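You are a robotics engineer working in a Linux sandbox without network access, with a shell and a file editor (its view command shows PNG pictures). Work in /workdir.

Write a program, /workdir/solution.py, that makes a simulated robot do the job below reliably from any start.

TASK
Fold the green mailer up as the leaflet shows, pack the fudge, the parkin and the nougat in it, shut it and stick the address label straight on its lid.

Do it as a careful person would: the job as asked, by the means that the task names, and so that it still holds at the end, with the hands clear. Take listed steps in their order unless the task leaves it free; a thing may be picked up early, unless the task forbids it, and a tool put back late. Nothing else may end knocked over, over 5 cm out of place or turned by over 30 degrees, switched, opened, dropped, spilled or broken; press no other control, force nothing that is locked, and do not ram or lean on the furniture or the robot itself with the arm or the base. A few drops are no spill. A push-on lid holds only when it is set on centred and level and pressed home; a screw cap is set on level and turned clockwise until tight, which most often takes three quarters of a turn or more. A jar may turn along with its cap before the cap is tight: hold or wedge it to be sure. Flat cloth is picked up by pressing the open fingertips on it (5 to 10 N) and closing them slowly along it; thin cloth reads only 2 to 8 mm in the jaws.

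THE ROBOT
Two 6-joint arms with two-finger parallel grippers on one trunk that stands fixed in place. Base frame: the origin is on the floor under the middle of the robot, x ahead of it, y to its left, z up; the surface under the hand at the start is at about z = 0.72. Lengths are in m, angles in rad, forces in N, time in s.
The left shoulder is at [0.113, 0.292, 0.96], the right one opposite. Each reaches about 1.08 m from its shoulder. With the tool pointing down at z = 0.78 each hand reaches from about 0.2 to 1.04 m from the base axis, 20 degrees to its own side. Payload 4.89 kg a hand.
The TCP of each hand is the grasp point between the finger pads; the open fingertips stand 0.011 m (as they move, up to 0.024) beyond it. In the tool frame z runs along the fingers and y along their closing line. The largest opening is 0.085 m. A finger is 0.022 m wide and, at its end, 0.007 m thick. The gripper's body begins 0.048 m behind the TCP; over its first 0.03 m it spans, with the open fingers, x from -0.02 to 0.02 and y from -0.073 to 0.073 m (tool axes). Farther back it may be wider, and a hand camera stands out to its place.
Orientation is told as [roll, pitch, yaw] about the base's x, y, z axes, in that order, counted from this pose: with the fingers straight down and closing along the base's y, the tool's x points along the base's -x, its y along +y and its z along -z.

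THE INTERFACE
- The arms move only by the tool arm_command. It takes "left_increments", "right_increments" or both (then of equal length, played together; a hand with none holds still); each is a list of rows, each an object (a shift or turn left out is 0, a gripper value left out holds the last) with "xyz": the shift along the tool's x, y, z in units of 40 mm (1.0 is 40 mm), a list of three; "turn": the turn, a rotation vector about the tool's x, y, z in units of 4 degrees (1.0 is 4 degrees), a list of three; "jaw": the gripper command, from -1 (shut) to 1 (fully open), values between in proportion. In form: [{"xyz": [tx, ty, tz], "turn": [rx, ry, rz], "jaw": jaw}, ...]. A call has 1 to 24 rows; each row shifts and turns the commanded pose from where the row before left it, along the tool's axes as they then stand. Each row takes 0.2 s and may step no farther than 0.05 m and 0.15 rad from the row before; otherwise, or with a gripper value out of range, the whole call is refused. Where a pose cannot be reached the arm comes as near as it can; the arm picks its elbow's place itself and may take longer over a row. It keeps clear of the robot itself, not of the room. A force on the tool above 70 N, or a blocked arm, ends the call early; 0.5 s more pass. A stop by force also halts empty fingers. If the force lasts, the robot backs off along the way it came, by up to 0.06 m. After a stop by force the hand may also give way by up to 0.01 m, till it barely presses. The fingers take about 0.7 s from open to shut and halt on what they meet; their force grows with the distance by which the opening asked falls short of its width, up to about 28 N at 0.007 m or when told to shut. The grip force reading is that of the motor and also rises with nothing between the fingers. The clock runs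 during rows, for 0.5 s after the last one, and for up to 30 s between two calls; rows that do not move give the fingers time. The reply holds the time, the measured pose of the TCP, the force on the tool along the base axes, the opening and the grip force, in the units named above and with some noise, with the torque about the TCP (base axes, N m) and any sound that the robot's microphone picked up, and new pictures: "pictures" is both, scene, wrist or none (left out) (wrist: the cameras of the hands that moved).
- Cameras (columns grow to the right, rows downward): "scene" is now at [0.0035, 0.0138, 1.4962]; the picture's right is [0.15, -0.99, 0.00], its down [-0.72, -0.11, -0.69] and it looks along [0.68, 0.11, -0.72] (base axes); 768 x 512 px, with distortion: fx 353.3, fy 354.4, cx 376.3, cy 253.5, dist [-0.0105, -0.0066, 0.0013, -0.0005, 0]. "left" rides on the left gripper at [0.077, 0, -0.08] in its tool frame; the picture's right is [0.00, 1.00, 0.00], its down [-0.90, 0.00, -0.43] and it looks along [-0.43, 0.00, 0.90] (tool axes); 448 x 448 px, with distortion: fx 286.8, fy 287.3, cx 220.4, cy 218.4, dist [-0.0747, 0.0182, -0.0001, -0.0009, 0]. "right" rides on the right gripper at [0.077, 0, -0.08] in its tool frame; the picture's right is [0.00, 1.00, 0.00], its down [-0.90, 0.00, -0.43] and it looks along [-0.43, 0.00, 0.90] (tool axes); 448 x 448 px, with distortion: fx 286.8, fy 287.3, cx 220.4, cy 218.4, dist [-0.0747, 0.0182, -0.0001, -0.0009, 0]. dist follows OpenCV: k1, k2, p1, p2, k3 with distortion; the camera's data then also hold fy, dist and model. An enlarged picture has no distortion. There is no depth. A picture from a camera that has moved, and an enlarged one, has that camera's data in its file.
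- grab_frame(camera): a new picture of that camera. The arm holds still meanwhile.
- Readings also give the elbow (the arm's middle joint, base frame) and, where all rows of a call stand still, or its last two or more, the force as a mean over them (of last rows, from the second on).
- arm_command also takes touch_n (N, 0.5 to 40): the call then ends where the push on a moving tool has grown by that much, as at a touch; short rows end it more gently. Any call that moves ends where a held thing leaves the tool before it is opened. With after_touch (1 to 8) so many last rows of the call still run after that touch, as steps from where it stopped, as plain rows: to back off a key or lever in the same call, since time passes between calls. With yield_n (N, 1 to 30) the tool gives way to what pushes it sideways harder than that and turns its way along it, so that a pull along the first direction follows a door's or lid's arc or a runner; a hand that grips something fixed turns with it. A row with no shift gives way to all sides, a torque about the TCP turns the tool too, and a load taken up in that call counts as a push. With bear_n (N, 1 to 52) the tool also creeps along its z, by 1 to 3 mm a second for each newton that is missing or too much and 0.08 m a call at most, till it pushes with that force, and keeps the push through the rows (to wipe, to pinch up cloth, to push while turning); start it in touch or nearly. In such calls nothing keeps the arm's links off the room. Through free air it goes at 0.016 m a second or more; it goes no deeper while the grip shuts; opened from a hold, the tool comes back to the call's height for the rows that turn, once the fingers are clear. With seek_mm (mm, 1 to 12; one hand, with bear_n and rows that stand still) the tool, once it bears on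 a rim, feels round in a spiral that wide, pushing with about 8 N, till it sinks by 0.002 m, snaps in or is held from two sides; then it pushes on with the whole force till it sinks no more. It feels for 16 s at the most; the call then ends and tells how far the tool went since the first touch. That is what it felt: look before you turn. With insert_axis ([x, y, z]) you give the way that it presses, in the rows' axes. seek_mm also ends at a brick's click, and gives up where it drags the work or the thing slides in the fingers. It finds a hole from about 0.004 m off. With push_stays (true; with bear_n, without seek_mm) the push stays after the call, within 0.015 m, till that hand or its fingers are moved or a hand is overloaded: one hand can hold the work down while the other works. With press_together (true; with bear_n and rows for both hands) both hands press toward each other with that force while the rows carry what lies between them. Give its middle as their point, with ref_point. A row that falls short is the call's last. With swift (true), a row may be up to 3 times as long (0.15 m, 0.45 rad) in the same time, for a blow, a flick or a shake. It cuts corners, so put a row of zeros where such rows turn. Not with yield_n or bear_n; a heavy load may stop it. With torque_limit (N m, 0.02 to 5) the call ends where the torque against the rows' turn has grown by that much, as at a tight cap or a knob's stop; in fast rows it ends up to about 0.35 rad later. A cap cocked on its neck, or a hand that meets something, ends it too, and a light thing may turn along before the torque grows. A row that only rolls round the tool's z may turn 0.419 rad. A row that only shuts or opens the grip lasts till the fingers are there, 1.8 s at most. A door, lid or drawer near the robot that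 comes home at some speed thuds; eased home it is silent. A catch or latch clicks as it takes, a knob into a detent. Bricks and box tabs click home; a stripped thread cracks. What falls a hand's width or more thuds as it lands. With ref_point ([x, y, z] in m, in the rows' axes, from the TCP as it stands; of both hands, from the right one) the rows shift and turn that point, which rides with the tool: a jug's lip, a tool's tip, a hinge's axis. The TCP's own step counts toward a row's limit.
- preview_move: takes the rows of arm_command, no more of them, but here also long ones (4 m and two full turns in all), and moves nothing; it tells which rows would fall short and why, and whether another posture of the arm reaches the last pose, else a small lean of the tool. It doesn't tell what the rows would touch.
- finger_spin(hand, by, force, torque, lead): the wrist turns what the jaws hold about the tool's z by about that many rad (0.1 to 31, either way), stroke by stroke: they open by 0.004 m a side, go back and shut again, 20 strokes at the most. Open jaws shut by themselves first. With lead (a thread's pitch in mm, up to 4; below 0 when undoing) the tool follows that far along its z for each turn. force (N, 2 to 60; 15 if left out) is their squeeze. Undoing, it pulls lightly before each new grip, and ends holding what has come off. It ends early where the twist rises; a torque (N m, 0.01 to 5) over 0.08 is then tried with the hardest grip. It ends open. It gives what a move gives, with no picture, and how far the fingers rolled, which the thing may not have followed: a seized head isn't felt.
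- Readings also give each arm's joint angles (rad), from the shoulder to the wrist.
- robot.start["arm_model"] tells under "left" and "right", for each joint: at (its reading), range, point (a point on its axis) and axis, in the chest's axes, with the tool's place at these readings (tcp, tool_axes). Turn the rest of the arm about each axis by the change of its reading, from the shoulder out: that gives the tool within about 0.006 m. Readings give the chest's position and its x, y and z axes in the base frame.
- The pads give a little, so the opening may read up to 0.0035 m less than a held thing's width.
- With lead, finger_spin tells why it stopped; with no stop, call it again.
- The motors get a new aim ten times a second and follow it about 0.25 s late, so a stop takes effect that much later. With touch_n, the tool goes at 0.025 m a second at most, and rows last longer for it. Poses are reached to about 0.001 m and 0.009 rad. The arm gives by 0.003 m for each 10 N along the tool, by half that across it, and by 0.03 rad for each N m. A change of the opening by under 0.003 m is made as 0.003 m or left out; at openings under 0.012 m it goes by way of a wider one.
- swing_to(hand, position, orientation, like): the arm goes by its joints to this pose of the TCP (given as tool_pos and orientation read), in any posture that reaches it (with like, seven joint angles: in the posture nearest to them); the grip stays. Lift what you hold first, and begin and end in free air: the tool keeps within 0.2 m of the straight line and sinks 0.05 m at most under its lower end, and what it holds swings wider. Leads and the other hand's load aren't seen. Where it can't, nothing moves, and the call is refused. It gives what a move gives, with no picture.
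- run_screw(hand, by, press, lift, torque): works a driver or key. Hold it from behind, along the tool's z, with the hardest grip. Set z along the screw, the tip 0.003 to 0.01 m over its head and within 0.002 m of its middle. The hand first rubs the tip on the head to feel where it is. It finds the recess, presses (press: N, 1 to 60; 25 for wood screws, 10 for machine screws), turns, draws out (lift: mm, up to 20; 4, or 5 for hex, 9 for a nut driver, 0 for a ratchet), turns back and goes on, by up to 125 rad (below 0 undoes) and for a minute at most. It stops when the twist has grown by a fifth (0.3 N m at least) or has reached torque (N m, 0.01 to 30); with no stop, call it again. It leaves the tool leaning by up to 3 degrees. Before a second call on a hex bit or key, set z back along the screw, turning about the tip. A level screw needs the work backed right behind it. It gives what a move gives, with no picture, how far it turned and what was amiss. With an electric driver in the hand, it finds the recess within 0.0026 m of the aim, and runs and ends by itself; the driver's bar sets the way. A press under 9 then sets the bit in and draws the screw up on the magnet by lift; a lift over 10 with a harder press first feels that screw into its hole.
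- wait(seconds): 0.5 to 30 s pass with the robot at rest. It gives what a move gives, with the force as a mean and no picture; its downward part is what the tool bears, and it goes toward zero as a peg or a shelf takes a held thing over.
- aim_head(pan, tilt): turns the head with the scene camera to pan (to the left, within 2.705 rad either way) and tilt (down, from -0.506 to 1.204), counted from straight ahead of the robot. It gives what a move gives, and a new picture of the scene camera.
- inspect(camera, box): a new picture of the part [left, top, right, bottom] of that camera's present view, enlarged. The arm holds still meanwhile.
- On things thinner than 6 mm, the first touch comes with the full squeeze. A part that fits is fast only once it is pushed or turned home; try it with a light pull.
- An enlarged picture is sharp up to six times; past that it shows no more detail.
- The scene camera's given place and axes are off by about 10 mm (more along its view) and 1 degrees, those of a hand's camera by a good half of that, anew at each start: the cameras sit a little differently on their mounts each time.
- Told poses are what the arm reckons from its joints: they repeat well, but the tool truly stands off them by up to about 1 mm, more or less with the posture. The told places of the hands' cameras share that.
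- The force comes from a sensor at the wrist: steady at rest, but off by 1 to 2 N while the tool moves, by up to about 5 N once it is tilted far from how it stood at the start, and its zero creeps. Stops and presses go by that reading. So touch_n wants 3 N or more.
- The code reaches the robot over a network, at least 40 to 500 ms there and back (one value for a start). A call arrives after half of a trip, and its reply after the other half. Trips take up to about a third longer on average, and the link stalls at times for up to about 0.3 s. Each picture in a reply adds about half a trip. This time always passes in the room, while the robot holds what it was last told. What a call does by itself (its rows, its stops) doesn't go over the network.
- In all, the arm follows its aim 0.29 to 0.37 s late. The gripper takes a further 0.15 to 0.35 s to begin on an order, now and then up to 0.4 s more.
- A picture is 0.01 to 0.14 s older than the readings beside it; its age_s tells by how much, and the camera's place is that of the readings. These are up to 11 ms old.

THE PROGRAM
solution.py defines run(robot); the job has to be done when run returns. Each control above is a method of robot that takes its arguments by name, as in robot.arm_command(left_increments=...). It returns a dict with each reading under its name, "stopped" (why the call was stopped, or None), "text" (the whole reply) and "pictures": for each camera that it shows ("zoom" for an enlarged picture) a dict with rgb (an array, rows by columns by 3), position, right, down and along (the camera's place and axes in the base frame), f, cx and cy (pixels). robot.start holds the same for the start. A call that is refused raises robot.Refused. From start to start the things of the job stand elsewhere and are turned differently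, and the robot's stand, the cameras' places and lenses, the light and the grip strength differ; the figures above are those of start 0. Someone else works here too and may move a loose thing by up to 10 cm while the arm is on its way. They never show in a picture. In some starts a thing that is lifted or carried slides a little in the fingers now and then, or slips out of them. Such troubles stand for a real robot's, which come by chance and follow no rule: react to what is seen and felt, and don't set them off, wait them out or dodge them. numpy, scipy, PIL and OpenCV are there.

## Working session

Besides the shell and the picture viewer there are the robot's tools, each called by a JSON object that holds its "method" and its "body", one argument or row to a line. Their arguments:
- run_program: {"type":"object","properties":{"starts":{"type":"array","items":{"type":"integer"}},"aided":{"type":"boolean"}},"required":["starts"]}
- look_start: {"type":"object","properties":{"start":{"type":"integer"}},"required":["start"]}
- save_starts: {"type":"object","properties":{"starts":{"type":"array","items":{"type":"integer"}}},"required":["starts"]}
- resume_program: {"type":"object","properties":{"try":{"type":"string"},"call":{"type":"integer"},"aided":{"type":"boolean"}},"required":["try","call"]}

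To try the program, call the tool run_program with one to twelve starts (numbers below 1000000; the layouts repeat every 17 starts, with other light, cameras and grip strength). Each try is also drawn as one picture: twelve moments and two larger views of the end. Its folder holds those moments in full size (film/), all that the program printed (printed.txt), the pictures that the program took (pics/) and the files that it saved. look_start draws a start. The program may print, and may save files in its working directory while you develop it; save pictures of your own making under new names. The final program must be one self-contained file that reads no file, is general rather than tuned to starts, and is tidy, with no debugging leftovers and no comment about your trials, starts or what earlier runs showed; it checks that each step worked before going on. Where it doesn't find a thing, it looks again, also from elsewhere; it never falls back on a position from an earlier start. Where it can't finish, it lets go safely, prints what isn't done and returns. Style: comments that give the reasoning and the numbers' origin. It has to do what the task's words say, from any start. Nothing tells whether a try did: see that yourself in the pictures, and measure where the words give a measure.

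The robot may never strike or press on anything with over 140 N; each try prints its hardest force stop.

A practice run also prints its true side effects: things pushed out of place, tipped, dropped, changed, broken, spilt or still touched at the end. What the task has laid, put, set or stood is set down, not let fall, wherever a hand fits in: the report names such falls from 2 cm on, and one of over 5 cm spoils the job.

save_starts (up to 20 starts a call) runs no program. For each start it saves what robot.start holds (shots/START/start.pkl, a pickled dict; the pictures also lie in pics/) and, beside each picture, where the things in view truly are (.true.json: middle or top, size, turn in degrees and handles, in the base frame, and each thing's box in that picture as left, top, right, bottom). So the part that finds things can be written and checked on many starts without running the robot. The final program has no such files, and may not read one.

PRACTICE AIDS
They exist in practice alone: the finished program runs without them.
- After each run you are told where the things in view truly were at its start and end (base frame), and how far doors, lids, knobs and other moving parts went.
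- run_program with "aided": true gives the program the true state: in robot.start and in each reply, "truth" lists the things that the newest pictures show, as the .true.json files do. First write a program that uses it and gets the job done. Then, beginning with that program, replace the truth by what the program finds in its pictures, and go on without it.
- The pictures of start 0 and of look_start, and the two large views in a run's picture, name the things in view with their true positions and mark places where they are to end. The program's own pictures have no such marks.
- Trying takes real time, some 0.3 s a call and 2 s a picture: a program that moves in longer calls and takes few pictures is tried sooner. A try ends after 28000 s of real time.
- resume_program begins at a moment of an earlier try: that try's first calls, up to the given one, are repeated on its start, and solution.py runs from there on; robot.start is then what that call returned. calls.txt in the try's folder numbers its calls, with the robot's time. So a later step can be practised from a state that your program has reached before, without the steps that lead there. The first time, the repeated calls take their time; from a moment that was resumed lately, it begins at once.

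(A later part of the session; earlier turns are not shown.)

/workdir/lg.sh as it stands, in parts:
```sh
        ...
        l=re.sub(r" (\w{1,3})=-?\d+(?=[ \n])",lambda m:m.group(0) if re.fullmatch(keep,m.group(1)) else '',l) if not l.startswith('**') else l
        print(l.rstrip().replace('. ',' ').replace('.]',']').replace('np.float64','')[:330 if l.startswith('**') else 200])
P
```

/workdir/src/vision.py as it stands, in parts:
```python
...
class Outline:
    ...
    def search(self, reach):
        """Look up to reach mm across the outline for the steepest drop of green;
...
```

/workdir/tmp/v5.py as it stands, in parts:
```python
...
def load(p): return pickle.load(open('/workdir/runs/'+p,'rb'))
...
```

```bash
cd /workdir && grep -n 'see:\|calib\|find_blank' runs/066_start39/log.txt | sed -E "s/np.float(32|64)//g; s/\{.*//" | cut -c1-160; awk '/===== 8 /{f=1} /===== 10 /{f=0} f' runs/066_start39/log.txt | grep -v 'travel<park' | sed -E "s/ (bw|fw|liw|low|lwt|riw|row|rwt)=-?[0-9]+//g; s/\. / /g; s/np.float64//g" | cut -c1-150; ls runs/066_start39 runs/066_start39/pics | tr '\n' ' ' | cut -c1-200; cat tmp/sn.py; ls runs/066_start39/pics | tail -22 | tr '\n' ' '
```

```text
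3:[4 8s] travel<look_down<calibrate |l [746.7 -53.2 299.7] e=[ 0.1 0. -0.3] F=[-0.4 -0.2 -0.2] o=85.2
4:[6 13s] travel<look_down<calibrate |l [746.3 -53.7 300. ] e=[-0.3 -0.5 -0. ] F=[-0.1 0.1 0.4] o=85.2
5:[8 17s] travel<park<calibrate |l [400.6 519.8 300.5] e=[ 0.6 -0.1 0.5] F=[ 0.5 -1. -0.1] o=0.0
6:[9 21s] travel<look_down<calibrate |r [779.4 -93. 301.8] e=[-0.2 -0.5 1.8] F=[-0.1 0.2 0. ] o=85.2
7:[11 26s] travel<look_down<calibrate |r [779.3 -93.3 301.4] e=[-0.3 -0.8 1.4] F=[ 0.3 -0.6 0. ] o=85.2
8:[13 30s] travel<park<calibrate |r [ 399.6 -520.4 299.9] e=[-0.4 -0.5 -0.1] F=[ 0. 0. -0.4] o=0.0
9:** [14] calibrate: (('[ 825.1 -103.5  720. ] 101.1', 'true-found [-3.1 -1.5  1. ] -1.1 tilt 0'), 
31:** [38] see: ((0.89), (('[ 824.9 -103.4  720. ] 101.1', 'true-found [-2.9 -1.6  1. ] -1.1 tilt 0'), 
42:** [53] see: ((0.88), (('[744.  -64.9 720. ] 100.6', 'true-found [-2.   0.9  2. ] -1.6 tilt 0'), 
53:** [68] see: ((0.88), (('[670.4 -33.2 720. ] 96.8', 'true-found [-0.4  2.2  2. ] -1.8 tilt 0'), 
72:** [89] see: ((0.88), (('[670.6 -33.5 720. ] 96.7', 'true-found [-0.6  2.5  2. ] -1.7 tilt 0'), 
100:** [119] see: ((0.94), (('[670.6 -33.2 720. ] 97.0', 'true-found [-0.6  2.2  2. ] -2.0 tilt 0'), 
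115:** [137] see: ((0.96), (('[479.2  -7.5 720. ] -88.7', 'true-found [-0.2  7.5  2. ] -1.3 tilt 0'), 
143:** [168] see: ((0.98), (('[479.   -7.2 720. ] -88.9', 'true-found [-0.   7.2  1. ] -1.1 tilt 0'), 
160:** [187] see: ((0.99), (('[484.7 -10.6 720. ] -92.0', 'true-found [-0.7  6.6  1. ] -1.0 tilt 0'), 
177:** [206] see: ((0.99), (('[484.3 -10.7 720. ] -92.1', 'true-found [-0.3  6.7  1. ] -1.9 tilt 0'), 
233:** [260] see: ((0.82), (('[488.4  -7.5 720. ] -90.4', 'true-found [-1.4  7.5  1. ] -1.6 tilt 0'), 
278:** [303] see: ((0.88), (('[489.5  -7.5 720. ] -90.4', 'true-found [-1.5  6.5  1. ] -1.6 tilt 0'), 
340:** [356] see: ((0.87), (('[489.7  -7.4 720. ] -90.4', 'true-found [-1.7  6.4  1. ] -1.6 tilt 0'), 
===== 8 packing the fudge (call 304, 589s)
** [306] find_sweet: ('fudge', 'scene', ('[571.6 348.8 720 ] 92.8', 'true-found [8.4 5.2 8 ] -0.8 tilt 0'))
[307 592s] travel<pick<pack |l [-345.8 80.4 140.7] e=[-0.8 0.3 0.7] F=[-0.9 -0 1 ] o=85.2 lbe=90 lfe=90 box=[-7 -2 1.],-1.6,0
** [308] find_sweet: ('fudge', 'left', ('[581.8 353.8 720 ] 93.6', 'true-found [-1.8  0.2  8 ] -1.6 tilt 0'))
[309 594s] pick<pack |l [-350.8 90.3 48.2] e=[-0.7 -0 0.9] F=[-0.2 -0 0.4] o=70.3 lbe=90 lfe=90 box=[-7 -2 1.],-1.6,0
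[310 597s] come_down<pick<pack |l [-350.8 90.1 8 ] e=[-0.7 -0.2 0.7] F=[0.2 0.2 0.9] o=70.3 lbe=90 lfe=90 box=[-7 -2 1.],-1.6,0
[311 599s] jaws<pick<pack |l [-350.8 90 3.9] e=[-0.7 -0.3 1.1] F=[-0 0.2 0.9] o=51.2 lbe=90 lfe=90 box=[-7 -2 1.],-1.6,0
[312 600s] pick<pack |l [-350.8 90.1 15.2] e=[-0.7 -0.2 0.5] F=[-0.4 0.5 -1.1] o=50.8 lbe=90 lfe=90 box=[-7 -2 1.],-1.6,0
** [312] pick: 
[313 604s] carry<bring_beside<pack |l [-265.6 9.8 35 ] e=[-0.6 -0.2 1.6] F=[-0.4 0.5 -0.9] o=50.8 lbe=90 lfe=90 box=[-7 -2 1.],-1.6,0
** [313] carry: 
** [314] check: ('[489.5  -7.5 720 ] -90.4', 'true-found [-1.5  6.5  1 ] -1.6 tilt 0')
[315 606s] carry<bring_beside<pack |l [-200.5 -8 35 ] e=[-0.5 -0 1.6] F=[-0.4 0.4 -0.3] o=50.8 lbe=90 lfe=90 box=[-6 -2 1.],-1.6,0
** [315] carry: 
** [316] find_sweet: ('fudge', 'left', ('[495.6 192.2 749.8] 180.4', 'true-found [-1.6  0.8  9.2] -1.4 tilt 0'))
** [316] slid: 0.6964988626362985
[317 610s] carry<set_down<pack |l [-0.8 -9.1 14.8] e=[-0.8 -0.4 1.5] F=[ 0.4 0.3 -0.3] o=50.8 lfe=90 rbe=90 rfe=90 box=[-6 -2 1.],-1.6,0
** [317] carry: 
[318 612s] feel<set_down<pack STOP |l [-0.7 -9 6.8] e=[-0.6 -0.3 -0 ] F=[-0.1 0.4 1.3] o=50.8 lfe=90 rbe=90 rfe=90 box=[-6 -2 1.],-1.6,0
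[319 614s] jaws<set_down<pack |l [-0.7 -9 9.8] e=[-0.6 -0.3 -0 ] F=[-0.2 0.3 1.1] o=64.3 lfe=90 rbe=90 rfe=90 box=[-6 -2 1.],-1.6,0
[320 615s] set_down<pack |l [-0.8 -9.3 39.4] e=[-0.8 -0.6 -0.4] F=[-0.2 0.4 0.3] o=64.3 rbe=90 rfe=90 box=[-6 -2 1.],-1.6,0
[321 616s] pack |l [ -1.1 -23 149.4] e=[-1.1 -0.3 -0.1] F=[-0.3 -0.1 -0.1] o=85.2 rfe=90 box=[-6 -2 1.],-1.6,0
** [322] find_sweet: ('fudge', 'left', ('[497.3  -6.5 722.6] 0.6', 'true-found [-5.3 -0.5  8.4] -1.6 tilt 0'))
[323 619s] pack |l [-265.5 -43 150 ] e=[-0.5 -0.4 0.5] F=[0.2 0.2 0 ] o=85.2 lbe=90 lfe=90 box=[-6 -2 1.],-1.6,0
===== 9 packing the parkin (call 324, 620s)
** [327] find_sweet: ('parkin', 'scene', ('[794  267.1 720 ] 143.6', 'true-found [ 7  -0.1  8 ] -2.6 tilt 0'))
[328 626s] travel<pick<pack |l [-284.2 292.7 140.4] e=[-0.5 -0.1 0.4] F=[-0.3 0.1 0.8] o=85.2 lbe=90 lfe=90 box=[-6 -2 1.],-1.6,0
** [329] find_sweet: ('parkin', 'left', ('[801.3 266.8 720 ] -36.7', 'true-found [-0.3  0.2  8 ] -2.3 tilt 0'))
[330 628s] pick<pack |l [-285 300.4 47.8] e=[-1.5 0.3 0.2] F=[-0.1 0.5 0.4] o=73.2 lbe=90 lfe=90 box=[-6 -2 1.],-1.6,0
[331 630s] come_down<pick<pack |l [-285.1 300.2 7.7] e=[-1.6 0.1 0.1] F=[-0.4 0.1 0.9] o=73.2 lbe=90 lfe=90 box=[-6 -2 1.],-1.6,0
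[332 632s] jaws<pick<pack |l [-285.2 300.2 3.4] e=[-1.7 0.1 0.5] F=[-0.2 -0.1 0.6] o=54.8 lbe=90 lfe=90 box=[-6 -2 1.],-1.6,0
[333 633s] pick<pack |l [-285.1 300.4 15.6] e=[-1.6 0.3 0.7] F=[-0.3 0.6 -0.5] o=54.8 lbe=90 lfe=90 box=[-6 -2 1.],-1.6,0
** [333] pick: 
[334 637s] carry<bring_beside<pack |l [-266.2 9.9 35.5] e=[-1.2 0 1.3] F=[-0.1 -0 -0.1] o=54.8 lbe=90 lfe=90 box=[-6 -2 1.],-1.6,0
** [334] carry: 
** [335] check: ('[489.6  -7.5 720 ] -90.4', 'true-found [-1.6  6.5  1 ] -1.6 tilt 0')
[336 638s] carry<bring_beside<pack |l [-201.1 -7.9 35.3] e=[-1 0.2 1.1] F=[-0.9 0.8 -0.5] o=54.8 lbe=90 lfe=90 box=[-6 -2 1.],-1.6,0
** [336] carry: 
** [337] find_sweet: ('parkin', 'left', ('[497.4 192.4 750.3] 179.7', 'true-found [-1.4  0.6  9.7] -1.7 tilt 0'))
** [337] slid: 2.408357321319375
[338 642s] carry<set_down<pack |l [ -2.1 -11.2 30.4] e=[-2.1 -0.7 0.9] F=[-0.1 0.3 -0.1] o=54.8 lfe=90 rbe=90 rfe=90 box=[-6 -2 1.],-1.6,0
** [338] carry: 
[339 645s] feel<set_down<pack STOP |l [ -1.6 -10.9 22.3] e=[-1.6 -0.4 -0 ] F=[-0.8 0.2 1.3] o=54.8 lfe=90 rbe=90 rfe=90 box=[-6 -2 1.],-1.6,0
[340 646s] jaws<set_down<pack |l [ -1.6 -11 25.1] e=[-1.6 -0.5 -0 ] F=[-0.6 -0 0.9] o=66.8 lfe=90 rbe=90 rfe=90 box=[-6 -2 1.],-1.6,0
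[341 647s] set_down<pack |l [ -2.1 -11.1 55.6] e=[-2.1 -0.6 0.5] F=[-0.4 0.4 -0.1] o=66.8 rbe=90 rfe=90 box=[-6 -2 1.],-1.6,0
[342 649s] pack |l [ -1.6 -24.3 148.8] e=[-1.6 0.1 -0 ] F=[-0.1 0.5 0.2] o=84.8 rfe=90 box=[-6 -2 1.],-1.6,0
** [343] find_sweet: ('parkin', 'left', ('[492.6  -5.9 738.6] -0.2', 'true-found [-0.6 -0.1  8.4] -1.8 tilt 0'))
[344 651s] pack |l [-266.4 -44.9 149.3] e=[-1.5 -0.4 0.5] F=[0.1 0.2 0.2] o=84.8 lbe=90 lfe=90 box=[-6 -2 1.],-1.6,0
runs/066_start39: calls.txt film film.png log.txt pics printed.txt snaps solution.py stage_01_call16.pkl stage_02_call120.pkl stage_03_call144.pkl stage_04_call169.pkl stage_05_call188.pkl stage_06_ca
# sn.py RUN_START n w call call ... -> tmp/a.png
import sys,glob,pickle,cv2,numpy as np
r,s=sys.argv[1].split('_'); n,w=int(sys.argv[2]),int(sys.argv[3]); ims=[]
for c in sys.argv[4:]:
    for p in sorted(glob.glob(f'/workdir/runs/{r}_start{s}/snaps/{int(c):03d}_*')):
        d=pickle.load(open(p,'rb')); im=d['pic']['rgb'][:,:,::-1].copy()
        im=cv2.resize(im,(w,int(im.shape[0]*w/im.shape[1])),interpolation=cv2.INTER_AREA if w<im.shape[1] else cv2.INTER_CUBIC)
        cv2.putText(im,p.split('/')[-1][:-4][:40],(3,14),0,.45,(0,0,255),1); ims.append(im)
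h=max(i.shape[0] for i in ims); ims=[np.vstack([i,np.zeros((h-len(i),w,3),np.uint8)]) for i in ims]
while len(ims)%n: ims.append(ims[0]*0)
cv2.imwrite('/workdir/tmp/a.png',np.vstack([np.hstack(ims[i:i+n]) for i in range(0,len(ims),n)]))
400_left.json 400_left.png 406_zoom.json 406_zoom.png 408_left.json 408_left.png 414_left.json 414_left.png 417_scene.json 417_scene.png 418_zoom.json 418_zoom.png 420_left.json 420_left.png 422_left.json 422_left.png 424_zoom.json 424_zoom.png 426_left.json 426_left.png 428_right.json 428_right.png 
```

View /workdir/runs/066_start39/film.png

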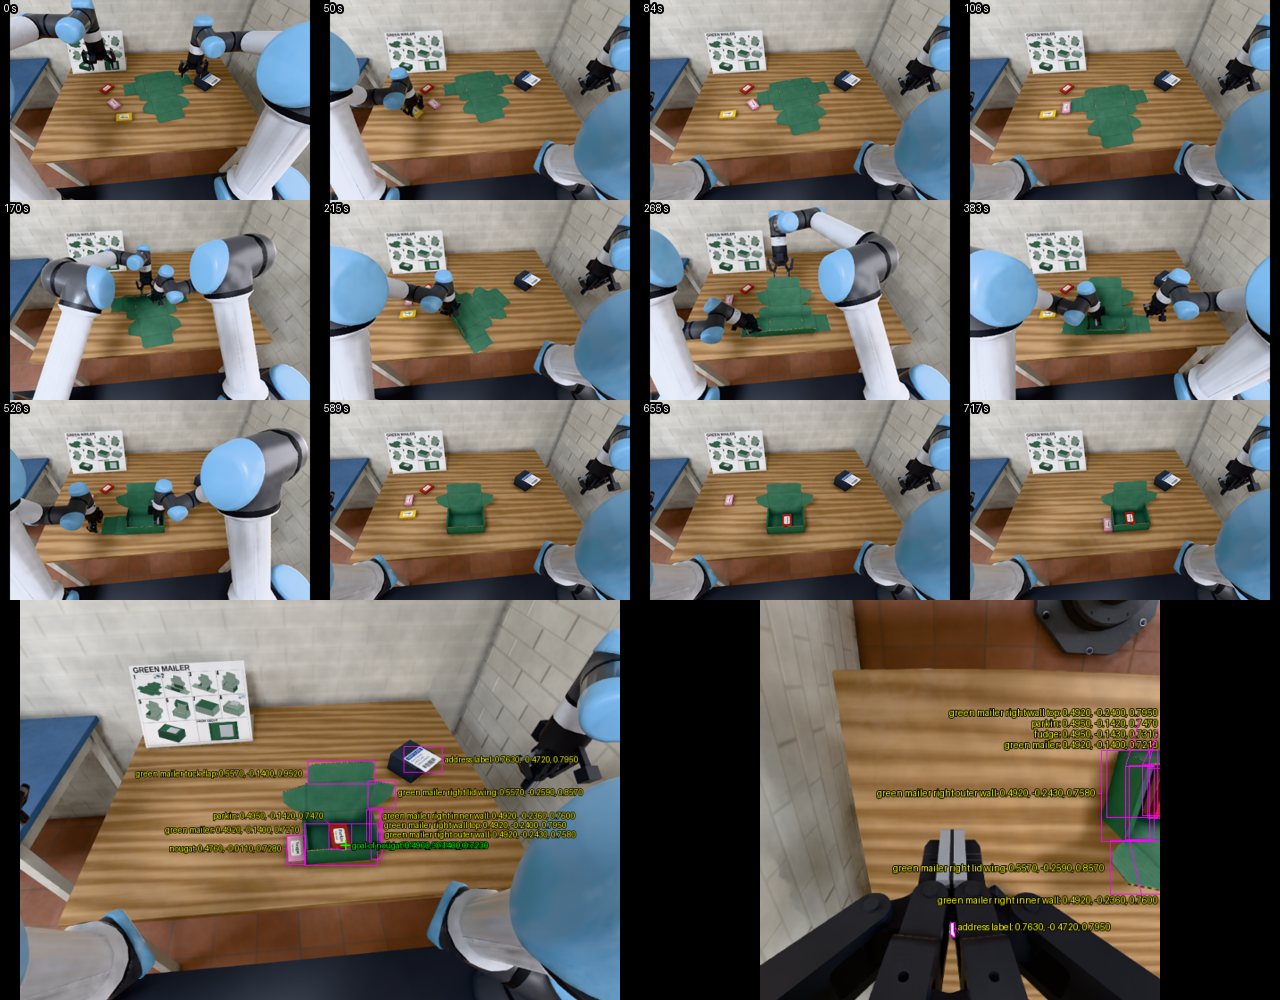

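```bash
cd /workdir && python3 tmp/sn.py 066_39 4 330 316 337 366 368 374; awk '/===== 15 /{f=1} f' runs/066_start46/log.txt | grep -v 'travel<park' | sed -E "s/ (bw|fw|liw|low|lwt|riw|row|rwt|l|tf)=-?[0-9]+//g; s/\. / /g; s/np.float64//g" | cut -c1-150 | head -12
```

```text
===== 15 the label (call 399, 874s)
** [401] find_label: ('scene', (None, None))
** [402] find_label: ('scene', ('[ 696.5 -414.6  795 ] -61.7', 'true-found [ 0.5 -1.4  0 ] 0.7 tilt 0'))
[403 880s] travel<peel_label<stick_label |r [497.6 162.1 189.5] e=[ 1 -0.5 0.5] F=[0.8 1 2.6] o=84.7 rbe=90 box=[2 2 1.],-0.4,0
** [404] find_label: ('right', (None, None))
!! Missed: it is no longer there
!! peel_label: Missed it is no longer there
[405 881s] insist<let_up<withdraw |l [-507.4 -84.5 320.6] e=[ 0.2 0.1 -0.4] F=[-0.2 -0 -0.1] o=0.0 box=[2 2 1.],-0.4,0
[406 882s] insist<let_up<withdraw |r [497.5 162.2 209.2] e=[-0.1 0.3 -0.3] F=[1.2 0.7 1.6] o=84.7 box=[2 2 1.],-0.4,0
** [408] see: (np.float32(0.89), (('[480.3  11  720 ] -90.6', 'true-found [ 1.7 -2   1 ] -0.4 tilt 0'), {'f': 90, 'b': 90, 'l': 90, 'lfe': 90, 'lbe': 
** [410] find_label: ('scene', (None, None))
** [411] find_label: ('scene', ('[ 696.6 -414.8  795 ] -61.7', 'true-found [ 0.4 -1.2  0 ] 0.7 tilt 0'))
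```

View /workdir/tmp/a.png

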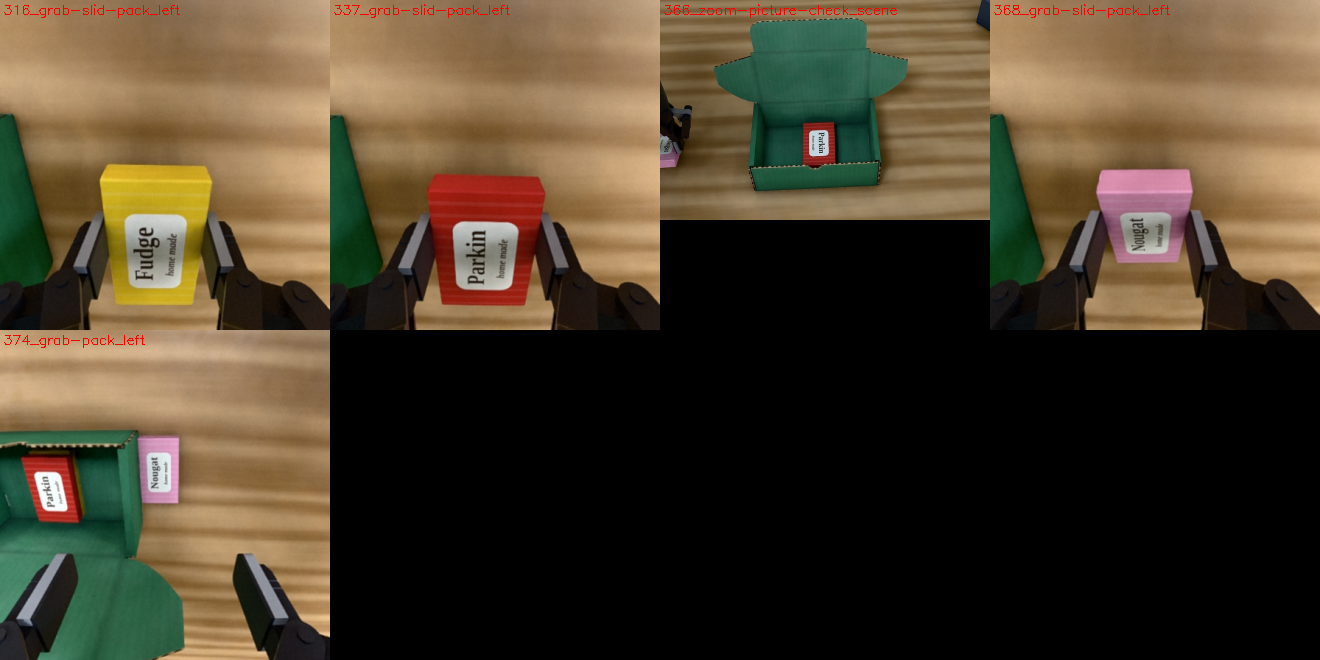

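```bash
cd /workdir && python3 tmp/sn.py 066_46 3 420 401 402 404; for f in runs/05[0-9]_*/log.txt runs/066_*/log.txt; do grep -B3 '^!! Missed: \(it slipped\|the grip did\)' $f | grep '^\[' | sed -E "s/ (bw|fw|liw|low|lwt|riw|row|rwt|l|tf|lbe|lfe|rbe|rfe)=-?[0-9]+//g; s/\. / /g; s/box=.*//" | tail -n 4 | sed "s|^|$(echo $f | cut -c6-16) |" | cut -c1-140; done; grep -h 'slid:' runs/055_*/log.txt runs/066_*/log.txt | awk '{printf "%.1f ", $4}'
```

```text
051_start18 [230 520s] carry<pack STOP |l [-278.6 332.4 29.6] e=[0 0 0.] F=[-0 -0.4 -0.5] o=46.1 
051_start30 [268 609s] carry<pack STOP |l [-268.2 116.2 31.7] e=[0 0 0.] F=[-0.4 1.9 0.6] o=42.8 
052_start17 [268 606s] come_down<pick<pack |l [-565.7 381.3 8.5] e=[-0.7 0.1 1.7] F=[-0.5 -0.2 0.1] o=65.9 
052_start17 [269 608s] jaws<pick<pack |l [-564.8 381.5 3.7] e=[0.2 0.3 1.5] F=[-0.7 0.1 0.1] o=42.9 
052_start17 [270 610s] jaws<pick<pack |l [-564.8 381.5 8.3] e=[0.2 0.3 1.5] F=[-0.6 -0.1 0 ] o=65.9 
052_start22 [31 50s] carry<move_aside<make_room STOP |l [325.2 220.5 31.1] e=[0 0 0.] F=[-0.5 0.8 0.4] o=47.3 
052_start22 [47 68s] come_down<pick<move_aside |l [303.6 227.7 7.2] e=[-0.2 0.5 -0.2] F=[0.4 0.6 0.3] o=70.5 
052_start22 [48 70s] jaws<pick<move_aside |l [303.6 227.7 1.9] e=[-0.2 0.5 -0.2] F=[0.2 0.6 0.4] o=47.3 
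052_start22 [49 71s] jaws<pick<move_aside |l [303.6 227.7 7.3] e=[-0.2 0.5 -0.1] F=[0.3 0.8 0.4] o=70.5 
052_start30 [28 45s] come_down<pick<move_aside |l [-197.9 -166.7 7.3] e=[ 0.2 0 -0.2] F=[-0.4 -0.1 0.5] o=72.8 
052_start30 [29 46s] jaws<pick<move_aside |l [-197.7 -166.7 1.7] e=[ 0.3 -0 -0.3] F=[-0.6 -0.1 0.7] o=50.0 
052_start30 [30 48s] jaws<pick<move_aside |l [-197.8 -166.7 7.3] e=[ 0.3 -0 -0.2] F=[-1.1 -0.2 0.8] o=72.8 
055_start19 [231 555s] carry<bring_beside<pack STOP |l [-265.3 9.1 34 ] e=[0 0 0.] F=[0.5 0.3 0.6] o=47.1 
055_start19 [262 605s] come_down<pick<pack |l [-371.8 269 7.5] e=[-0.1 0.7 -0.1] F=[-0.3 0.1 1.2] o=73.3 
055_start19 [263 607s] jaws<pick<pack |l [-371.8 269 2 ] e=[-0.1 0.7 -0.1] F=[0 0.3 0.8] o=50.5 
055_start19 [264 608s] jaws<pick<pack |l [-371.8 269 7.5] e=[-0.1 0.7 -0.1] F=[-0.2 0.1 0.9] o=73.3 
055_start25 [254 532s] carry<bring_beside<pack STOP |l [-199.6 -9 32.9] e=[0 0 0.] F=[0.3 0 0.2] o=47.5 
055_start26 [271 559s] come_down<pick<pack |l [-445.9 347.1 8 ] e=[-1.4 -0.9 1.2] F=[ 0.4 -0.4 0.8] o=66.0 
055_start26 [272 560s] jaws<pick<pack |l [-445.9 347.1 3.2] e=[-1.4 -0.9 1.1] F=[ 0.4 -0.2 0.7] o=42.8 
055_start26 [273 562s] jaws<pick<pack |l [-445.9 347.1 7.9] e=[-1.4 -0.9 1.1] F=[ 0.4 -0.4 0.9] o=66.0 
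055_start28 [73 137s] carry<move_aside<lay_ready STOP |l [-298.8 266.3 31.1] e=[0 0 0.] F=[-0.3 0.3 0.1] o=48.7 
066_start43 [240 515s] carry<bring_beside<pack STOP |l [-310.9 73.3 32.7] e=[0 0 0.] F=[ 0.1 0.6 -0.2] o=46.4 
066_start45 [282 576s] carry<bring_beside<pack STOP |l [-264.9 9.1 33.2] e=[0 0 0.] F=[ 0.2 -0.3 0.2] o=47.4 
066_start50 [278 601s] come_down<pick<pack |l [-522 114.4 7.8] e=[-1.1 -0.7 0.9] F=[-0.1 -1 0.1] o=66.4 
066_start50 [279 602s] jaws<pick<pack |l [-522 114.4 3.1] e=[-1.1 -0.7 0.9] F=[ 0.2 -1.1 0 ] o=43.2 
066_start50 [280 603s] jaws<pick<pack |l [-522 114.4 7.8] e=[-1.1 -0.7 0.9] F=[-0.1 -0.9 0.2] o=66.4 
0.3 1.2 0.4 -0.2 2.4 3.1 1.1 0.3 -0.7 1.6 1.7 0.5 1.0 2.6 4.3 2.9 0.3 0.8 1.4 1.3 -0.0 -0.8 -0.3 -0.5 -1.4 1.2 2.5 1.6 0.8 0.2 0.5 0.5 0.2 2.5 1.8 1.4 0.8 0.9 0.0 1.7 1.9 0.4 0.7 2.4 0.0 2.1 0.6 0.9 0.4 0.4 1.6 4.5 0.6 -0.0 1.2 0.4 2.4 -0.4 0.4 2.8 1.3 0.5 -0.8 1.8 0.7 1.0 -0.2 -0.1 0.3 0.9 0.5 0.8 
```

View /workdir/tmp/a.png

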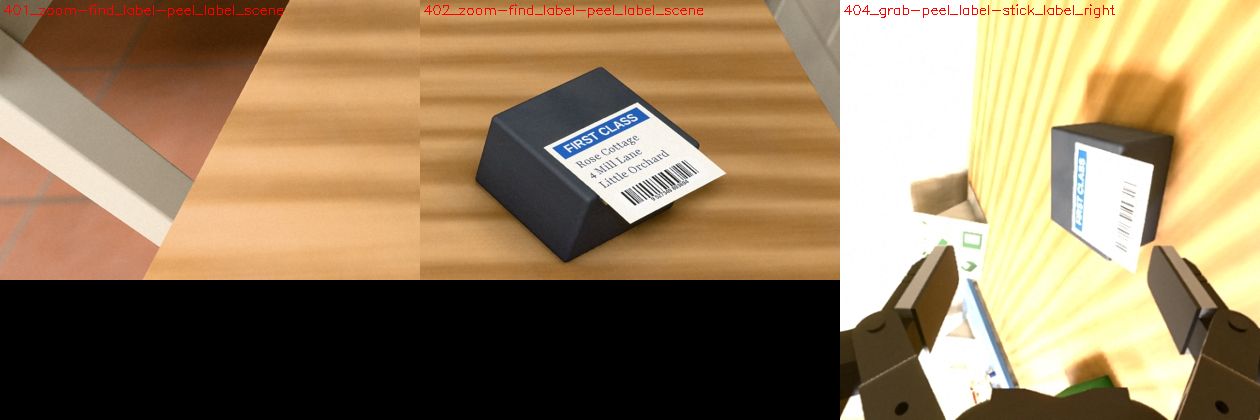

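```bash
cd /workdir && cat src/dev.py | cut -c1-220 | head -110; cat > tmp/e1.py <<'E'
import glob,pickle,re,numpy as np
for d in sorted(glob.glob('runs/055_*')+glob.glob('runs/066_*')):
    log=open(d+'/log.txt').read()
    m=re.search(r'===== 4 ',log); e=re.findall(r"see:.*?true-found \[(.*?)\] (\S+)",log[m.start():])
    c=re.search(r"calibrate: \(\('\[(.*?)\]",log).group(1).split()[:2]
    sat={}
    for p in glob.glob(d+'/snaps/*'):
        cam=p[:-4].split('_')[-1]; 
        k=cam+('L' if 'peel' in p and cam=='right' else '')
        if len(sat.get(k,[]))>3: continue
        rgb=pickle.load(open(p,'rb'))['pic']['rgb']; sat.setdefault(k,[]).append(((rgb[...,0]>250).mean(),np.median(rgb[...,1])))
    print(d[5:],c,' '.join(e[0][0].split()[:2]),e[0][1],'|',' '.join(f"{k}:{np.max([a for a,b in v]):.2f}/{np.mean([b for a,b in v]):.0f}" for k,v in sorted(sat.items())))
E
python3 tmp/e1.py
```

```text
# ======================= dev only =======================
import pickle,os,sys,traceback
np.set_printoptions(suppress=True,linewidth=200)
def log(*a):
    with open('log.txt','a') as f: print(*a,file=f)
def short(n): return n.replace('green mailer ','').replace('green ','')
def truth(g): return {short(t['name']):t for t in g.reading.get('truth',[])}
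def tframe(t): return Frame(vec(t['centre'][0]*1000,t['centre'][1]*1000,720),t['yaw'])
def where():
    f=sys._getframe(2); names=[]
    while f:
        n=f.f_code.co_name
        if not n.startswith(('_','<')) and n not in('call','move','go','run','achieve','wrapped'): names.append(n)
        f=f.f_back
        if n=='run': break
    return '<'.join(names[:3])
_call=Arms.call
JOB=[None]
def _c(s,name,**k):
    s.n=getattr(s,'n',0)+1
    r=_call(s,name,**k)
    s.known={**getattr(s,'known',{}),**truth(s)}
    for l in r['text'].split('\n'):
        if name not in('inspect','grab_frame') and l and not l.startswith(('t:','left_','right_','chest','head','truth','left joints','right joints')) and 'changed by as much' not in l and 'stops so far' not in l: log(f'
    if name in('inspect','grab_frame'):
        cam=k['camera']; pic=r['pictures']['zoom' if name=='inspect' else cam]
        os.makedirs('snaps',exist_ok=True); j=JOB[0]
        pickle.dump({'pic':pic,'camera':cam,'truth':dict(s.known),'errors':dict(j.eyes.errors),'wood':j.eyes.woods.get(cam),'box':j.box and (j.box.origin,j.box.yaw),'folds':dict(j.folds),'t':s.reading['t']},open(f'snaps/
    return r
Arms.call=_c
def state(g,b):
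    T=truth(g); o=' '.join(f"{''.join(w[0] for w in n.split())}={t['now']:.0f}" for n,t in sorted(T.items()) if 'now' in t and abs(t['now'])>1.5)
    if 'mailer' in T and b: o+=f" box={np.round(b.to_local(vec(*T['mailer']['centre'])*1000))},{T['mailer']['yaw']-b.yaw:.1f},{T['mailer']['tilt']}"
    return o
_play=Arms._play
def _p(g,part,options):
    r=_play(g,part,options); b=JOB[0].box or Frame(vec(0,0,720),0); B=turn(b.yaw*UP)
    o=f'[{g.n} {g.reading["t"]:.0f}s] {where()}{" STOP" if r else ""}'
    for h in part:
        m=g.measured(h); o+=f' |{h[0]} {np.round(b.to_local(m.tip),1)} e={np.round((m.tcp-g.aim[h].tcp)@B,1)} F={np.round(g.force(h)@B,1)} o={g.opening(h):.1f}'
    log(' '.join((o+' '+state(g,JOB[0].box)).split())); return r
Arms._play=_p
def traced(owner,name,show):
    f=getattr(owner,name) if owner else globals()[name]
    def wrapped(*a,**k):
        try: r=f(*a,**k)
        except (Missed,Failed) as e: log(f'!! {name}: {type(e).__name__} {e}'); raise
        log(f'** [{JOB[0].arms.n}] {name}:',show(r,*a)); return r
    if owner: setattr(owner,name,wrapped)
    else: globals()[name]=wrapped
def fr(f): return f and f'{f.origin.round(1)} {f.yaw:.1f}'
def vs(f,n):
    t=JOB[0].arms.known.get(n)
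    return fr(f), f and t and f'true-found {(vec(*t["centre"])*1000-f.origin).round(1)} {wrap(t["yaw"]-f.yaw,180):.1f} tilt {t["tilt"]}'
def seen(j): return vs(j.box,'mailer'),{''.join(w[0] for w in n.split()):round(float(a)) for n,a in j.folds.items()},state(j.arms,None)
traced(Bench,'see',lambda v,j:(round(Outline(v,j.box,j.folds).agreement(),2),seen(j)))
traced(Bench,'check',lambda v,j:vs(j.box,'mailer'))
traced(Bench,'calibrate',lambda v,j:(vs(j.box,'mailer'),{c:e.round(2) for c,e in j.eyes.errors.items()}))
traced(None,'find_sweet',lambda f,v,n,*z:(n,v.camera,vs(f,n)))
traced(None,'find_label',lambda f,v,*z:(v.camera,vs(f,'address label')))
traced(None,'hanging_label',lambda f,v,p:f and (p.to_local(f.origin).round(1),round(f.yaw-p.yaw,1)))
traced(None,'plan_front',lambda p,b:p[:4])
traced(Job,'work_lid',lambda v,j,s:seen(j))
traced(Job,'workplace',lambda f,j:fr(f))
for _n in('pry','pick','carry','peel_label','drag','slid','draw_out','slide'): traced(Job,_n,lambda r,*a:r if isinstance(r,(int,float)) else '')
_init=Missed.__init__
def _i(s,*a): log('!! Missed:',*a); _init(s,*a)
Missed.__init__=_i
KEEP=('box','folds','locked','packed','goal')
def flat(x):
    if isinstance(x,(Frame,Pose,View)): return ('@obj',type(x).__name__,flat(x.__dict__))
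    if isinstance(x,dict): return {k:flat(v) for k,v in x.items()}
    return x
def unflat(x):
    if isinstance(x,tuple) and len(x)==3 and isinstance(x[0],str) and x[0]=='@obj':
        o=object.__new__(globals()[x[1]]); o.__dict__.update(unflat(x[2])); return o
    if isinstance(x,dict): return {k:unflat(v) for k,v in x.items()}
    return x
def save(job,k):
    g=job.arms; g.call('wait',seconds=0.5)
    eyes={a:v for a,v in job.eyes.__dict__.items() if a!='arms'}; sc=eyes['scene']=unflat(flat(eyes['scene']))
    for a in('red','blue','light','green','screened'): sc.__dict__.pop(a,0)
    state=flat({'job':{a:getattr(job,a) for a in KEEP if hasattr(job,a)},'eyes':eyes,'aim':g.aim,'stage':k,'n':g.n,'known':g.known})
    pickle.dump({'t':g.reading['t'],'pos':g.reading['left_tool_pos'],'state':state},open(f'stage_{k:02d}_call{g.n}.pkl','wb'))
def run(robot):
    if robot.start['t']>1: Eyes.__init__=lambda s,a:setattr(s,'arms',a)
    job=JOB[0]=Job(robot); g=job.arms; g.n=0; g.known=truth(g); first=0; base=0
    if robot.start['t']>1:
        import glob
        for p in sorted(glob.glob('/workdir/runs/*/stage_*.pkl'),reverse=True):
            d=pickle.load(open(p,'rb'))
            if abs(d['t']-robot.start['t'])<1e-3 and np.allclose(d['pos'],robot.start['left_tool_pos'],atol=3e-4): break
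        else: raise SystemExit('no saved stage')
        d=unflat(d['state']); job.__dict__.update(d['job']); job.eyes.__dict__.update(d['eyes']); g.aim=d['aim']; first=d['stage']; g.n=d['n']; g.known=d['known']
        log('resumed',p)
    try:
        for k,(name,step) in list(enumerate(job.steps()))[first:LAST]:
            if k>first: save(job,k)
            log(f'===== {k} {name} (call {g.n}, {g.reading["t"]:.0f}s)'); step()
        save(job,k+1); log('===== DONE',g.n,g.reading['t'])
    except Exception as e:
        log('===== FAILED',traceback.format_exc()[-700:]); print('FAILED',repr(e))
055_start18 ['591.1', '229.3'] -1.7 0.7 0.2 | left:0.25/145 right:0.03/169 rightL:0.00/153 scene:0.04/146
055_start19 ['685.2', '35.3'] -1.6 -0.4 -0.1 | left:0.11/136 right:0.08/163 rightL:0.01/142 scene:0.00/135
055_start21 ['669.6', '-73.5'] 0.1 -1.1 0.5 | left:0.01/113 right:0.01/152 rightL:0.00/153 scene:0.01/137
055_start22 ['823.8', '-104.2'] -1.4 -1.4 0.2 | left:0.00/120 right:0.01/124 rightL:0.14/132 scene:0.06/127
055_start24 ['679.8', '-105.'] -2.3 -1.4 0.0 | left:0.05/127 right:0.00/151 rightL:0.00/133 scene:0.00/127
055_start25 ['671.7', '-96.7'] -2.4 -0.8 0.1 | left:0.08/168 right:0.15/161 rightL:0.29/152 scene:0.06/152
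055_start26 ['701.1', '139.3'] -1.4 0. -0.4 | left:0.00/122 right:0.03/158 rightL:0.00/142 scene:0.00/125
055_start27 ['724.', '-115.5'] 1. -0.9 0.3 | left:0.04/139 right:0.01/145 rightL:0.14/152 scene:0.01/134
055_start28 ['472.6', '53.1'] 0.7 0.4 0.3 | left:0.08/120 right:0.04/142 rightL:0.01/138 scene:0.02/128
055_start29 ['620.1', '-32.'] 0.8 -2.7 -0.6 | left:0.02/121 right:0.03/150 rightL:0.06/142 scene:0.06/133
055_start31 ['601.2', '122.7'] -0.8 -1.1 0.1 | left:0.16/130 right:0.02/148 rightL:0.01/138 scene:0.06/119
055_start32 ['652.4', '-33.6'] -0.1 -0.1 0.0 | left:0.12/158 right:0.00/154 rightL:0.24/159 scene:0.11/148
066_start37 ['637.4', '133.2'] -1. 1.8 -0.3 | left:0.04/110 right:0.14/144 rightL:0.05/135 scene:0.00/123
066_start38 ['669.5', '-72.9'] 0.1 -0.1 0.4 | left:0.18/144 right:0.06/166 rightL:0.21/160 scene:0.06/148
066_start39 ['825.1', '-103.5'] -0.7 6.6 -1.0 | left:0.06/128 right:0.02/131 scene:0.00/102
066_start40 ['612.2', '27.3'] 0.2 0.2 -0.2 | left:0.45/169 right:0.12/172 rightL:0.34/187 scene:0.10/154
066_start41 ['679.2', '-106.1'] -0.9 1.2 0.3 | left:0.04/127 right:0.01/142 rightL:0.06/139 scene:0.00/112
066_start42 ['671.5', '-96.'] -1.3 -1.5 0.1 | left:0.01/141 right:0.23/168 rightL:0.26/162 scene:0.42/168
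066_start43 ['700.7', '139.6'] 0.9 -1.5 -0.1 | left:0.00/110 right:0.00/132 rightL:0.00/123 scene:0.00/116
066_start45 ['473.2', '53.8'] -1. -0.4 0.3 | left:0.05/150 right:0.00/141 rightL:0.12/157 scene:0.03/144
066_start46 ['619.', '-32.9'] 1.4 -1.8 0.4 | left:0.00/132 right:0.40/250 rightL:0.70/247 scene:0.02/135
066_start47 ['633.5', '68.9'] -0. 2.2 0.2 | left:0.00/104 right:0.00/136 rightL:0.00/117 scene:0.01/123
066_start50 ['534.7', '112.8'] -0.9 0.2 0.3 | left:0.00/88 right:0.00/136 rightL:0.00/132 scene:0.00/116
066_start51 ['651.2', '96.6'] -1. -0.3 0.3 | left:0.00/142 right:0.00/166 rightL:0.00/149 scene:0.05/150
```

{"method": "save_starts", "body": {
  "starts": [1000,1001,1002,1003,1004,1005,1006,1007,1008,1009,1010,1011,1012,1013,1014,1015,1016,1017,1018,1019]
}}

```text
shots/1000: start.pkl, pics/000_scene.true.json, pics/000_right.true.json, pics/000_left.true.json
shots/1001: start.pkl, pics/000_scene.true.json, pics/000_right.true.json, pics/000_left.true.json
shots/1002: start.pkl, pics/000_scene.true.json, pics/000_right.true.json, pics/000_left.true.json
shots/1003: start.pkl, pics/000_scene.true.json, pics/000_right.true.json, pics/000_left.true.json
shots/1004: start.pkl, pics/000_scene.true.json, pics/000_right.true.json, pics/000_left.true.json
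shots/1005: start.pkl, pics/000_scene.true.json, pics/000_right.true.json, pics/000_left.true.json
shots/1006: start.pkl, pics/000_scene.true.json, pics/000_right.true.json, pics/000_left.true.json
shots/1007: start.pkl, pics/000_scene.true.json, pics/000_right.true.json, pics/000_left.true.json
shots/1008: start.pkl, pics/000_scene.true.json, pics/000_right.true.json, pics/000_left.true.json
shots/1009: start.pkl, pics/000_scene.true.json, pics/000_right.true.json, pics/000_left.true.json
shots/1010: start.pkl, pics/000_scene.true.json, pics/000_right.true.json, pics/000_left.true.json
shots/1011: start.pkl, pics/000_scene.true.json, pics/000_right.true.json, pics/000_left.true.json
shots/1012: start.pkl, pics/000_scene.true.json, pics/000_right.true.json, pics/000_left.true.json
shots/1013: start.pkl, pics/000_scene.true.json, pics/000_right.true.json, pics/000_left.true.json
shots/1014: start.pkl, pics/000_scene.true.json, pics/000_right.true.json, pics/000_left.true.json
shots/1015: start.pkl, pics/000_scene.true.json, pics/000_right.true.json, pics/000_left.true.json
shots/1016: start.pkl, pics/000_scene.true.json, pics/000_right.true.json, pics/000_left.true.json
shots/1017: start.pkl, pics/000_scene.true.json, pics/000_right.true.json, pics/000_left.true.json
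shots/1018: start.pkl, pics/000_scene.true.json, pics/000_right.true.json, pics/000_left.true.json
shots/1019: start.pkl, pics/000_scene.true.json, pics/000_right.true.json, pics/000_left.true.json
```

{"method": "save_starts", "body": {
  "starts": [1020,1021,1022,1023,1024,1025,1026,1027,1028,1029,1030,1031,1032,1033,1034,1035,1036,1037,1038,1039]
}}

```text
shots/1020: start.pkl, pics/000_scene.true.json, pics/000_right.true.json, pics/000_left.true.json
shots/1021: start.pkl, pics/000_scene.true.json, pics/000_right.true.json, pics/000_left.true.json
shots/1022: start.pkl, pics/000_scene.true.json, pics/000_right.true.json, pics/000_left.true.json
shots/1023: start.pkl, pics/000_scene.true.json, pics/000_right.true.json, pics/000_left.true.json
shots/1024: start.pkl, pics/000_scene.true.json, pics/000_right.true.json, pics/000_left.true.json
shots/1025: start.pkl, pics/000_scene.true.json, pics/000_right.true.json, pics/000_left.true.json
shots/1026: start.pkl, pics/000_scene.true.json, pics/000_right.true.json, pics/000_left.true.json
shots/1027: start.pkl, pics/000_scene.true.json, pics/000_right.true.json, pics/000_left.true.json
shots/1028: start.pkl, pics/000_scene.true.json, pics/000_right.true.json, pics/000_left.true.json
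shots/1029: start.pkl, pics/000_scene.true.json, pics/000_right.true.json, pics/000_left.true.json
shots/1030: start.pkl, pics/000_scene.true.json, pics/000_right.true.json, pics/000_left.true.json
shots/1031: start.pkl, pics/000_scene.true.json, pics/000_right.true.json, pics/000_left.true.json
shots/1032: start.pkl, pics/000_scene.true.json, pics/000_right.true.json, pics/000_left.true.json
shots/1033: start.pkl, pics/000_scene.true.json, pics/000_right.true.json, pics/000_left.true.json
shots/1034: start.pkl, pics/000_scene.true.json, pics/000_right.true.json, pics/000_left.true.json
shots/1035: start.pkl, pics/000_scene.true.json, pics/000_right.true.json, pics/000_left.true.json
shots/1036: start.pkl, pics/000_scene.true.json, pics/000_right.true.json, pics/000_left.true.json
shots/1037: start.pkl, pics/000_scene.true.json, pics/000_right.true.json, pics/000_left.true.json
shots/1038: start.pkl, pics/000_scene.true.json, pics/000_right.true.json, pics/000_left.true.json
shots/1039: start.pkl, pics/000_scene.true.json, pics/000_right.true.json, pics/000_left.true.json
```

{"method": "save_starts", "body": {
  "starts": [1040,1041,1042,1043,1044,1045,1046,1047,1048,1049,1050,1051,1052,1053,1054,1055,1056,1057,1058,1059]
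}}

```text
shots/1040: start.pkl, pics/000_scene.true.json, pics/000_right.true.json, pics/000_left.true.json
shots/1041: start.pkl, pics/000_scene.true.json, pics/000_right.true.json, pics/000_left.true.json
shots/1042: start.pkl, pics/000_scene.true.json, pics/000_right.true.json, pics/000_left.true.json
shots/1043: start.pkl, pics/000_scene.true.json, pics/000_right.true.json, pics/000_left.true.json
shots/1044: start.pkl, pics/000_scene.true.json, pics/000_right.true.json, pics/000_left.true.json
shots/1045: start.pkl, pics/000_scene.true.json, pics/000_right.true.json, pics/000_left.true.json
shots/1046: start.pkl, pics/000_scene.true.json, pics/000_right.true.json, pics/000_left.true.json
shots/1047: start.pkl, pics/000_scene.true.json, pics/000_right.true.json, pics/000_left.true.json
shots/1048: start.pkl, pics/000_scene.true.json, pics/000_right.true.json, pics/000_left.true.json
shots/1049: start.pkl, pics/000_scene.true.json, pics/000_right.true.json, pics/000_left.true.json
shots/1050: start.pkl, pics/000_scene.true.json, pics/000_right.true.json, pics/000_left.true.json
shots/1051: start.pkl, pics/000_scene.true.json, pics/000_right.true.json, pics/000_left.true.json
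shots/1052: start.pkl, pics/000_scene.true.json, pics/000_right.true.json, pics/000_left.true.json
shots/1053: start.pkl, pics/000_scene.true.json, pics/000_right.true.json, pics/000_left.true.json
shots/1054: start.pkl, pics/000_scene.true.json, pics/000_right.true.json, pics/000_left.true.json
shots/1055: start.pkl, pics/000_scene.true.json, pics/000_right.true.json, pics/000_left.true.json
shots/1056: start.pkl, pics/000_scene.true.json, pics/000_right.true.json, pics/000_left.true.json
shots/1057: start.pkl, pics/000_scene.true.json, pics/000_right.true.json, pics/000_left.true.json
shots/1058: start.pkl, pics/000_scene.true.json, pics/000_right.true.json, pics/000_left.true.json
shots/1059: start.pkl, pics/000_scene.true.json, pics/000_right.true.json, pics/000_left.true.json
```

{"method": "save_starts", "body": {
  "starts": [1060,1061,1062,1063,1064,1065,1066,1067,1068,1069,1070,1071,1072,1073,1074,1075,1076,1077,1078,1079]
}}

```text
shots/1060: start.pkl, pics/000_scene.true.json, pics/000_right.true.json, pics/000_left.true.json
shots/1061: start.pkl, pics/000_scene.true.json, pics/000_right.true.json, pics/000_left.true.json
shots/1062: start.pkl, pics/000_scene.true.json, pics/000_right.true.json, pics/000_left.true.json
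shots/1063: start.pkl, pics/000_scene.true.json, pics/000_right.true.json, pics/000_left.true.json
shots/1064: start.pkl, pics/000_scene.true.json, pics/000_right.true.json, pics/000_left.true.json
shots/1065: start.pkl, pics/000_scene.true.json, pics/000_right.true.json, pics/000_left.true.json
shots/1066: start.pkl, pics/000_scene.true.json, pics/000_right.true.json, pics/000_left.true.json
shots/1067: start.pkl, pics/000_scene.true.json, pics/000_right.true.json, pics/000_left.true.json
shots/1068: start.pkl, pics/000_scene.true.json, pics/000_right.true.json, pics/000_left.true.json
shots/1069: start.pkl, pics/000_scene.true.json, pics/000_right.true.json, pics/000_left.true.json
shots/1070: start.pkl, pics/000_scene.true.json, pics/000_right.true.json, pics/000_left.true.json
shots/1071: start.pkl, pics/000_scene.true.json, pics/000_right.true.json, pics/000_left.true.json
shots/1072: start.pkl, pics/000_scene.true.json, pics/000_right.true.json, pics/000_left.true.json
shots/1073: start.pkl, pics/000_scene.true.json, pics/000_right.true.json, pics/000_left.true.json
shots/1074: start.pkl, pics/000_scene.true.json, pics/000_right.true.json, pics/000_left.true.json
shots/1075: start.pkl, pics/000_scene.true.json, pics/000_right.true.json, pics/000_left.true.json
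shots/1076: start.pkl, pics/000_scene.true.json, pics/000_right.true.json, pics/000_left.true.json
shots/1077: start.pkl, pics/000_scene.true.json, pics/000_right.true.json, pics/000_left.true.json
shots/1078: start.pkl, pics/000_scene.true.json, pics/000_right.true.json, pics/000_left.true.json
shots/1079: start.pkl, pics/000_scene.true.json, pics/000_right.true.json, pics/000_left.true.json
```

{"method": "save_starts", "body": {
  "starts": [1080,1081,1082,1083,1084,1085,1086,1087,1088,1089,1090,1091,1092,1093,1094,1095,1096,1097,1098,1099]
}}

```text
shots/1080: start.pkl, pics/000_scene.true.json, pics/000_right.true.json, pics/000_left.true.json
shots/1081: start.pkl, pics/000_scene.true.json, pics/000_right.true.json, pics/000_left.true.json
shots/1082: start.pkl, pics/000_scene.true.json, pics/000_right.true.json, pics/000_left.true.json
shots/1083: start.pkl, pics/000_scene.true.json, pics/000_right.true.json, pics/000_left.true.json
shots/1084: start.pkl, pics/000_scene.true.json, pics/000_right.true.json, pics/000_left.true.json
shots/1085: start.pkl, pics/000_scene.true.json, pics/000_right.true.json, pics/000_left.true.json
shots/1086: start.pkl, pics/000_scene.true.json, pics/000_right.true.json, pics/000_left.true.json
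shots/1087: start.pkl, pics/000_scene.true.json, pics/000_right.true.json, pics/000_left.true.json
shots/1088: start.pkl, pics/000_scene.true.json, pics/000_right.true.json, pics/000_left.true.json
shots/1089: start.pkl, pics/000_scene.true.json, pics/000_right.true.json, pics/000_left.true.json
shots/1090: start.pkl, pics/000_scene.true.json, pics/000_right.true.json, pics/000_left.true.json
shots/1091: start.pkl, pics/000_scene.true.json, pics/000_right.true.json, pics/000_left.true.json
shots/1092: start.pkl, pics/000_scene.true.json, pics/000_right.true.json, pics/000_left.true.json
shots/1093: start.pkl, pics/000_scene.true.json, pics/000_right.true.json, pics/000_left.true.json
shots/1094: start.pkl, pics/000_scene.true.json, pics/000_right.true.json, pics/000_left.true.json
shots/1095: start.pkl, pics/000_scene.true.json, pics/000_right.true.json, pics/000_left.true.json
shots/1096: start.pkl, pics/000_scene.true.json, pics/000_right.true.json, pics/000_left.true.json
shots/1097: start.pkl, pics/000_scene.true.json, pics/000_right.true.json, pics/000_left.true.json
shots/1098: start.pkl, pics/000_scene.true.json, pics/000_right.true.json, pics/000_left.true.json
shots/1099: start.pkl, pics/000_scene.true.json, pics/000_right.true.json, pics/000_left.true.json
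```

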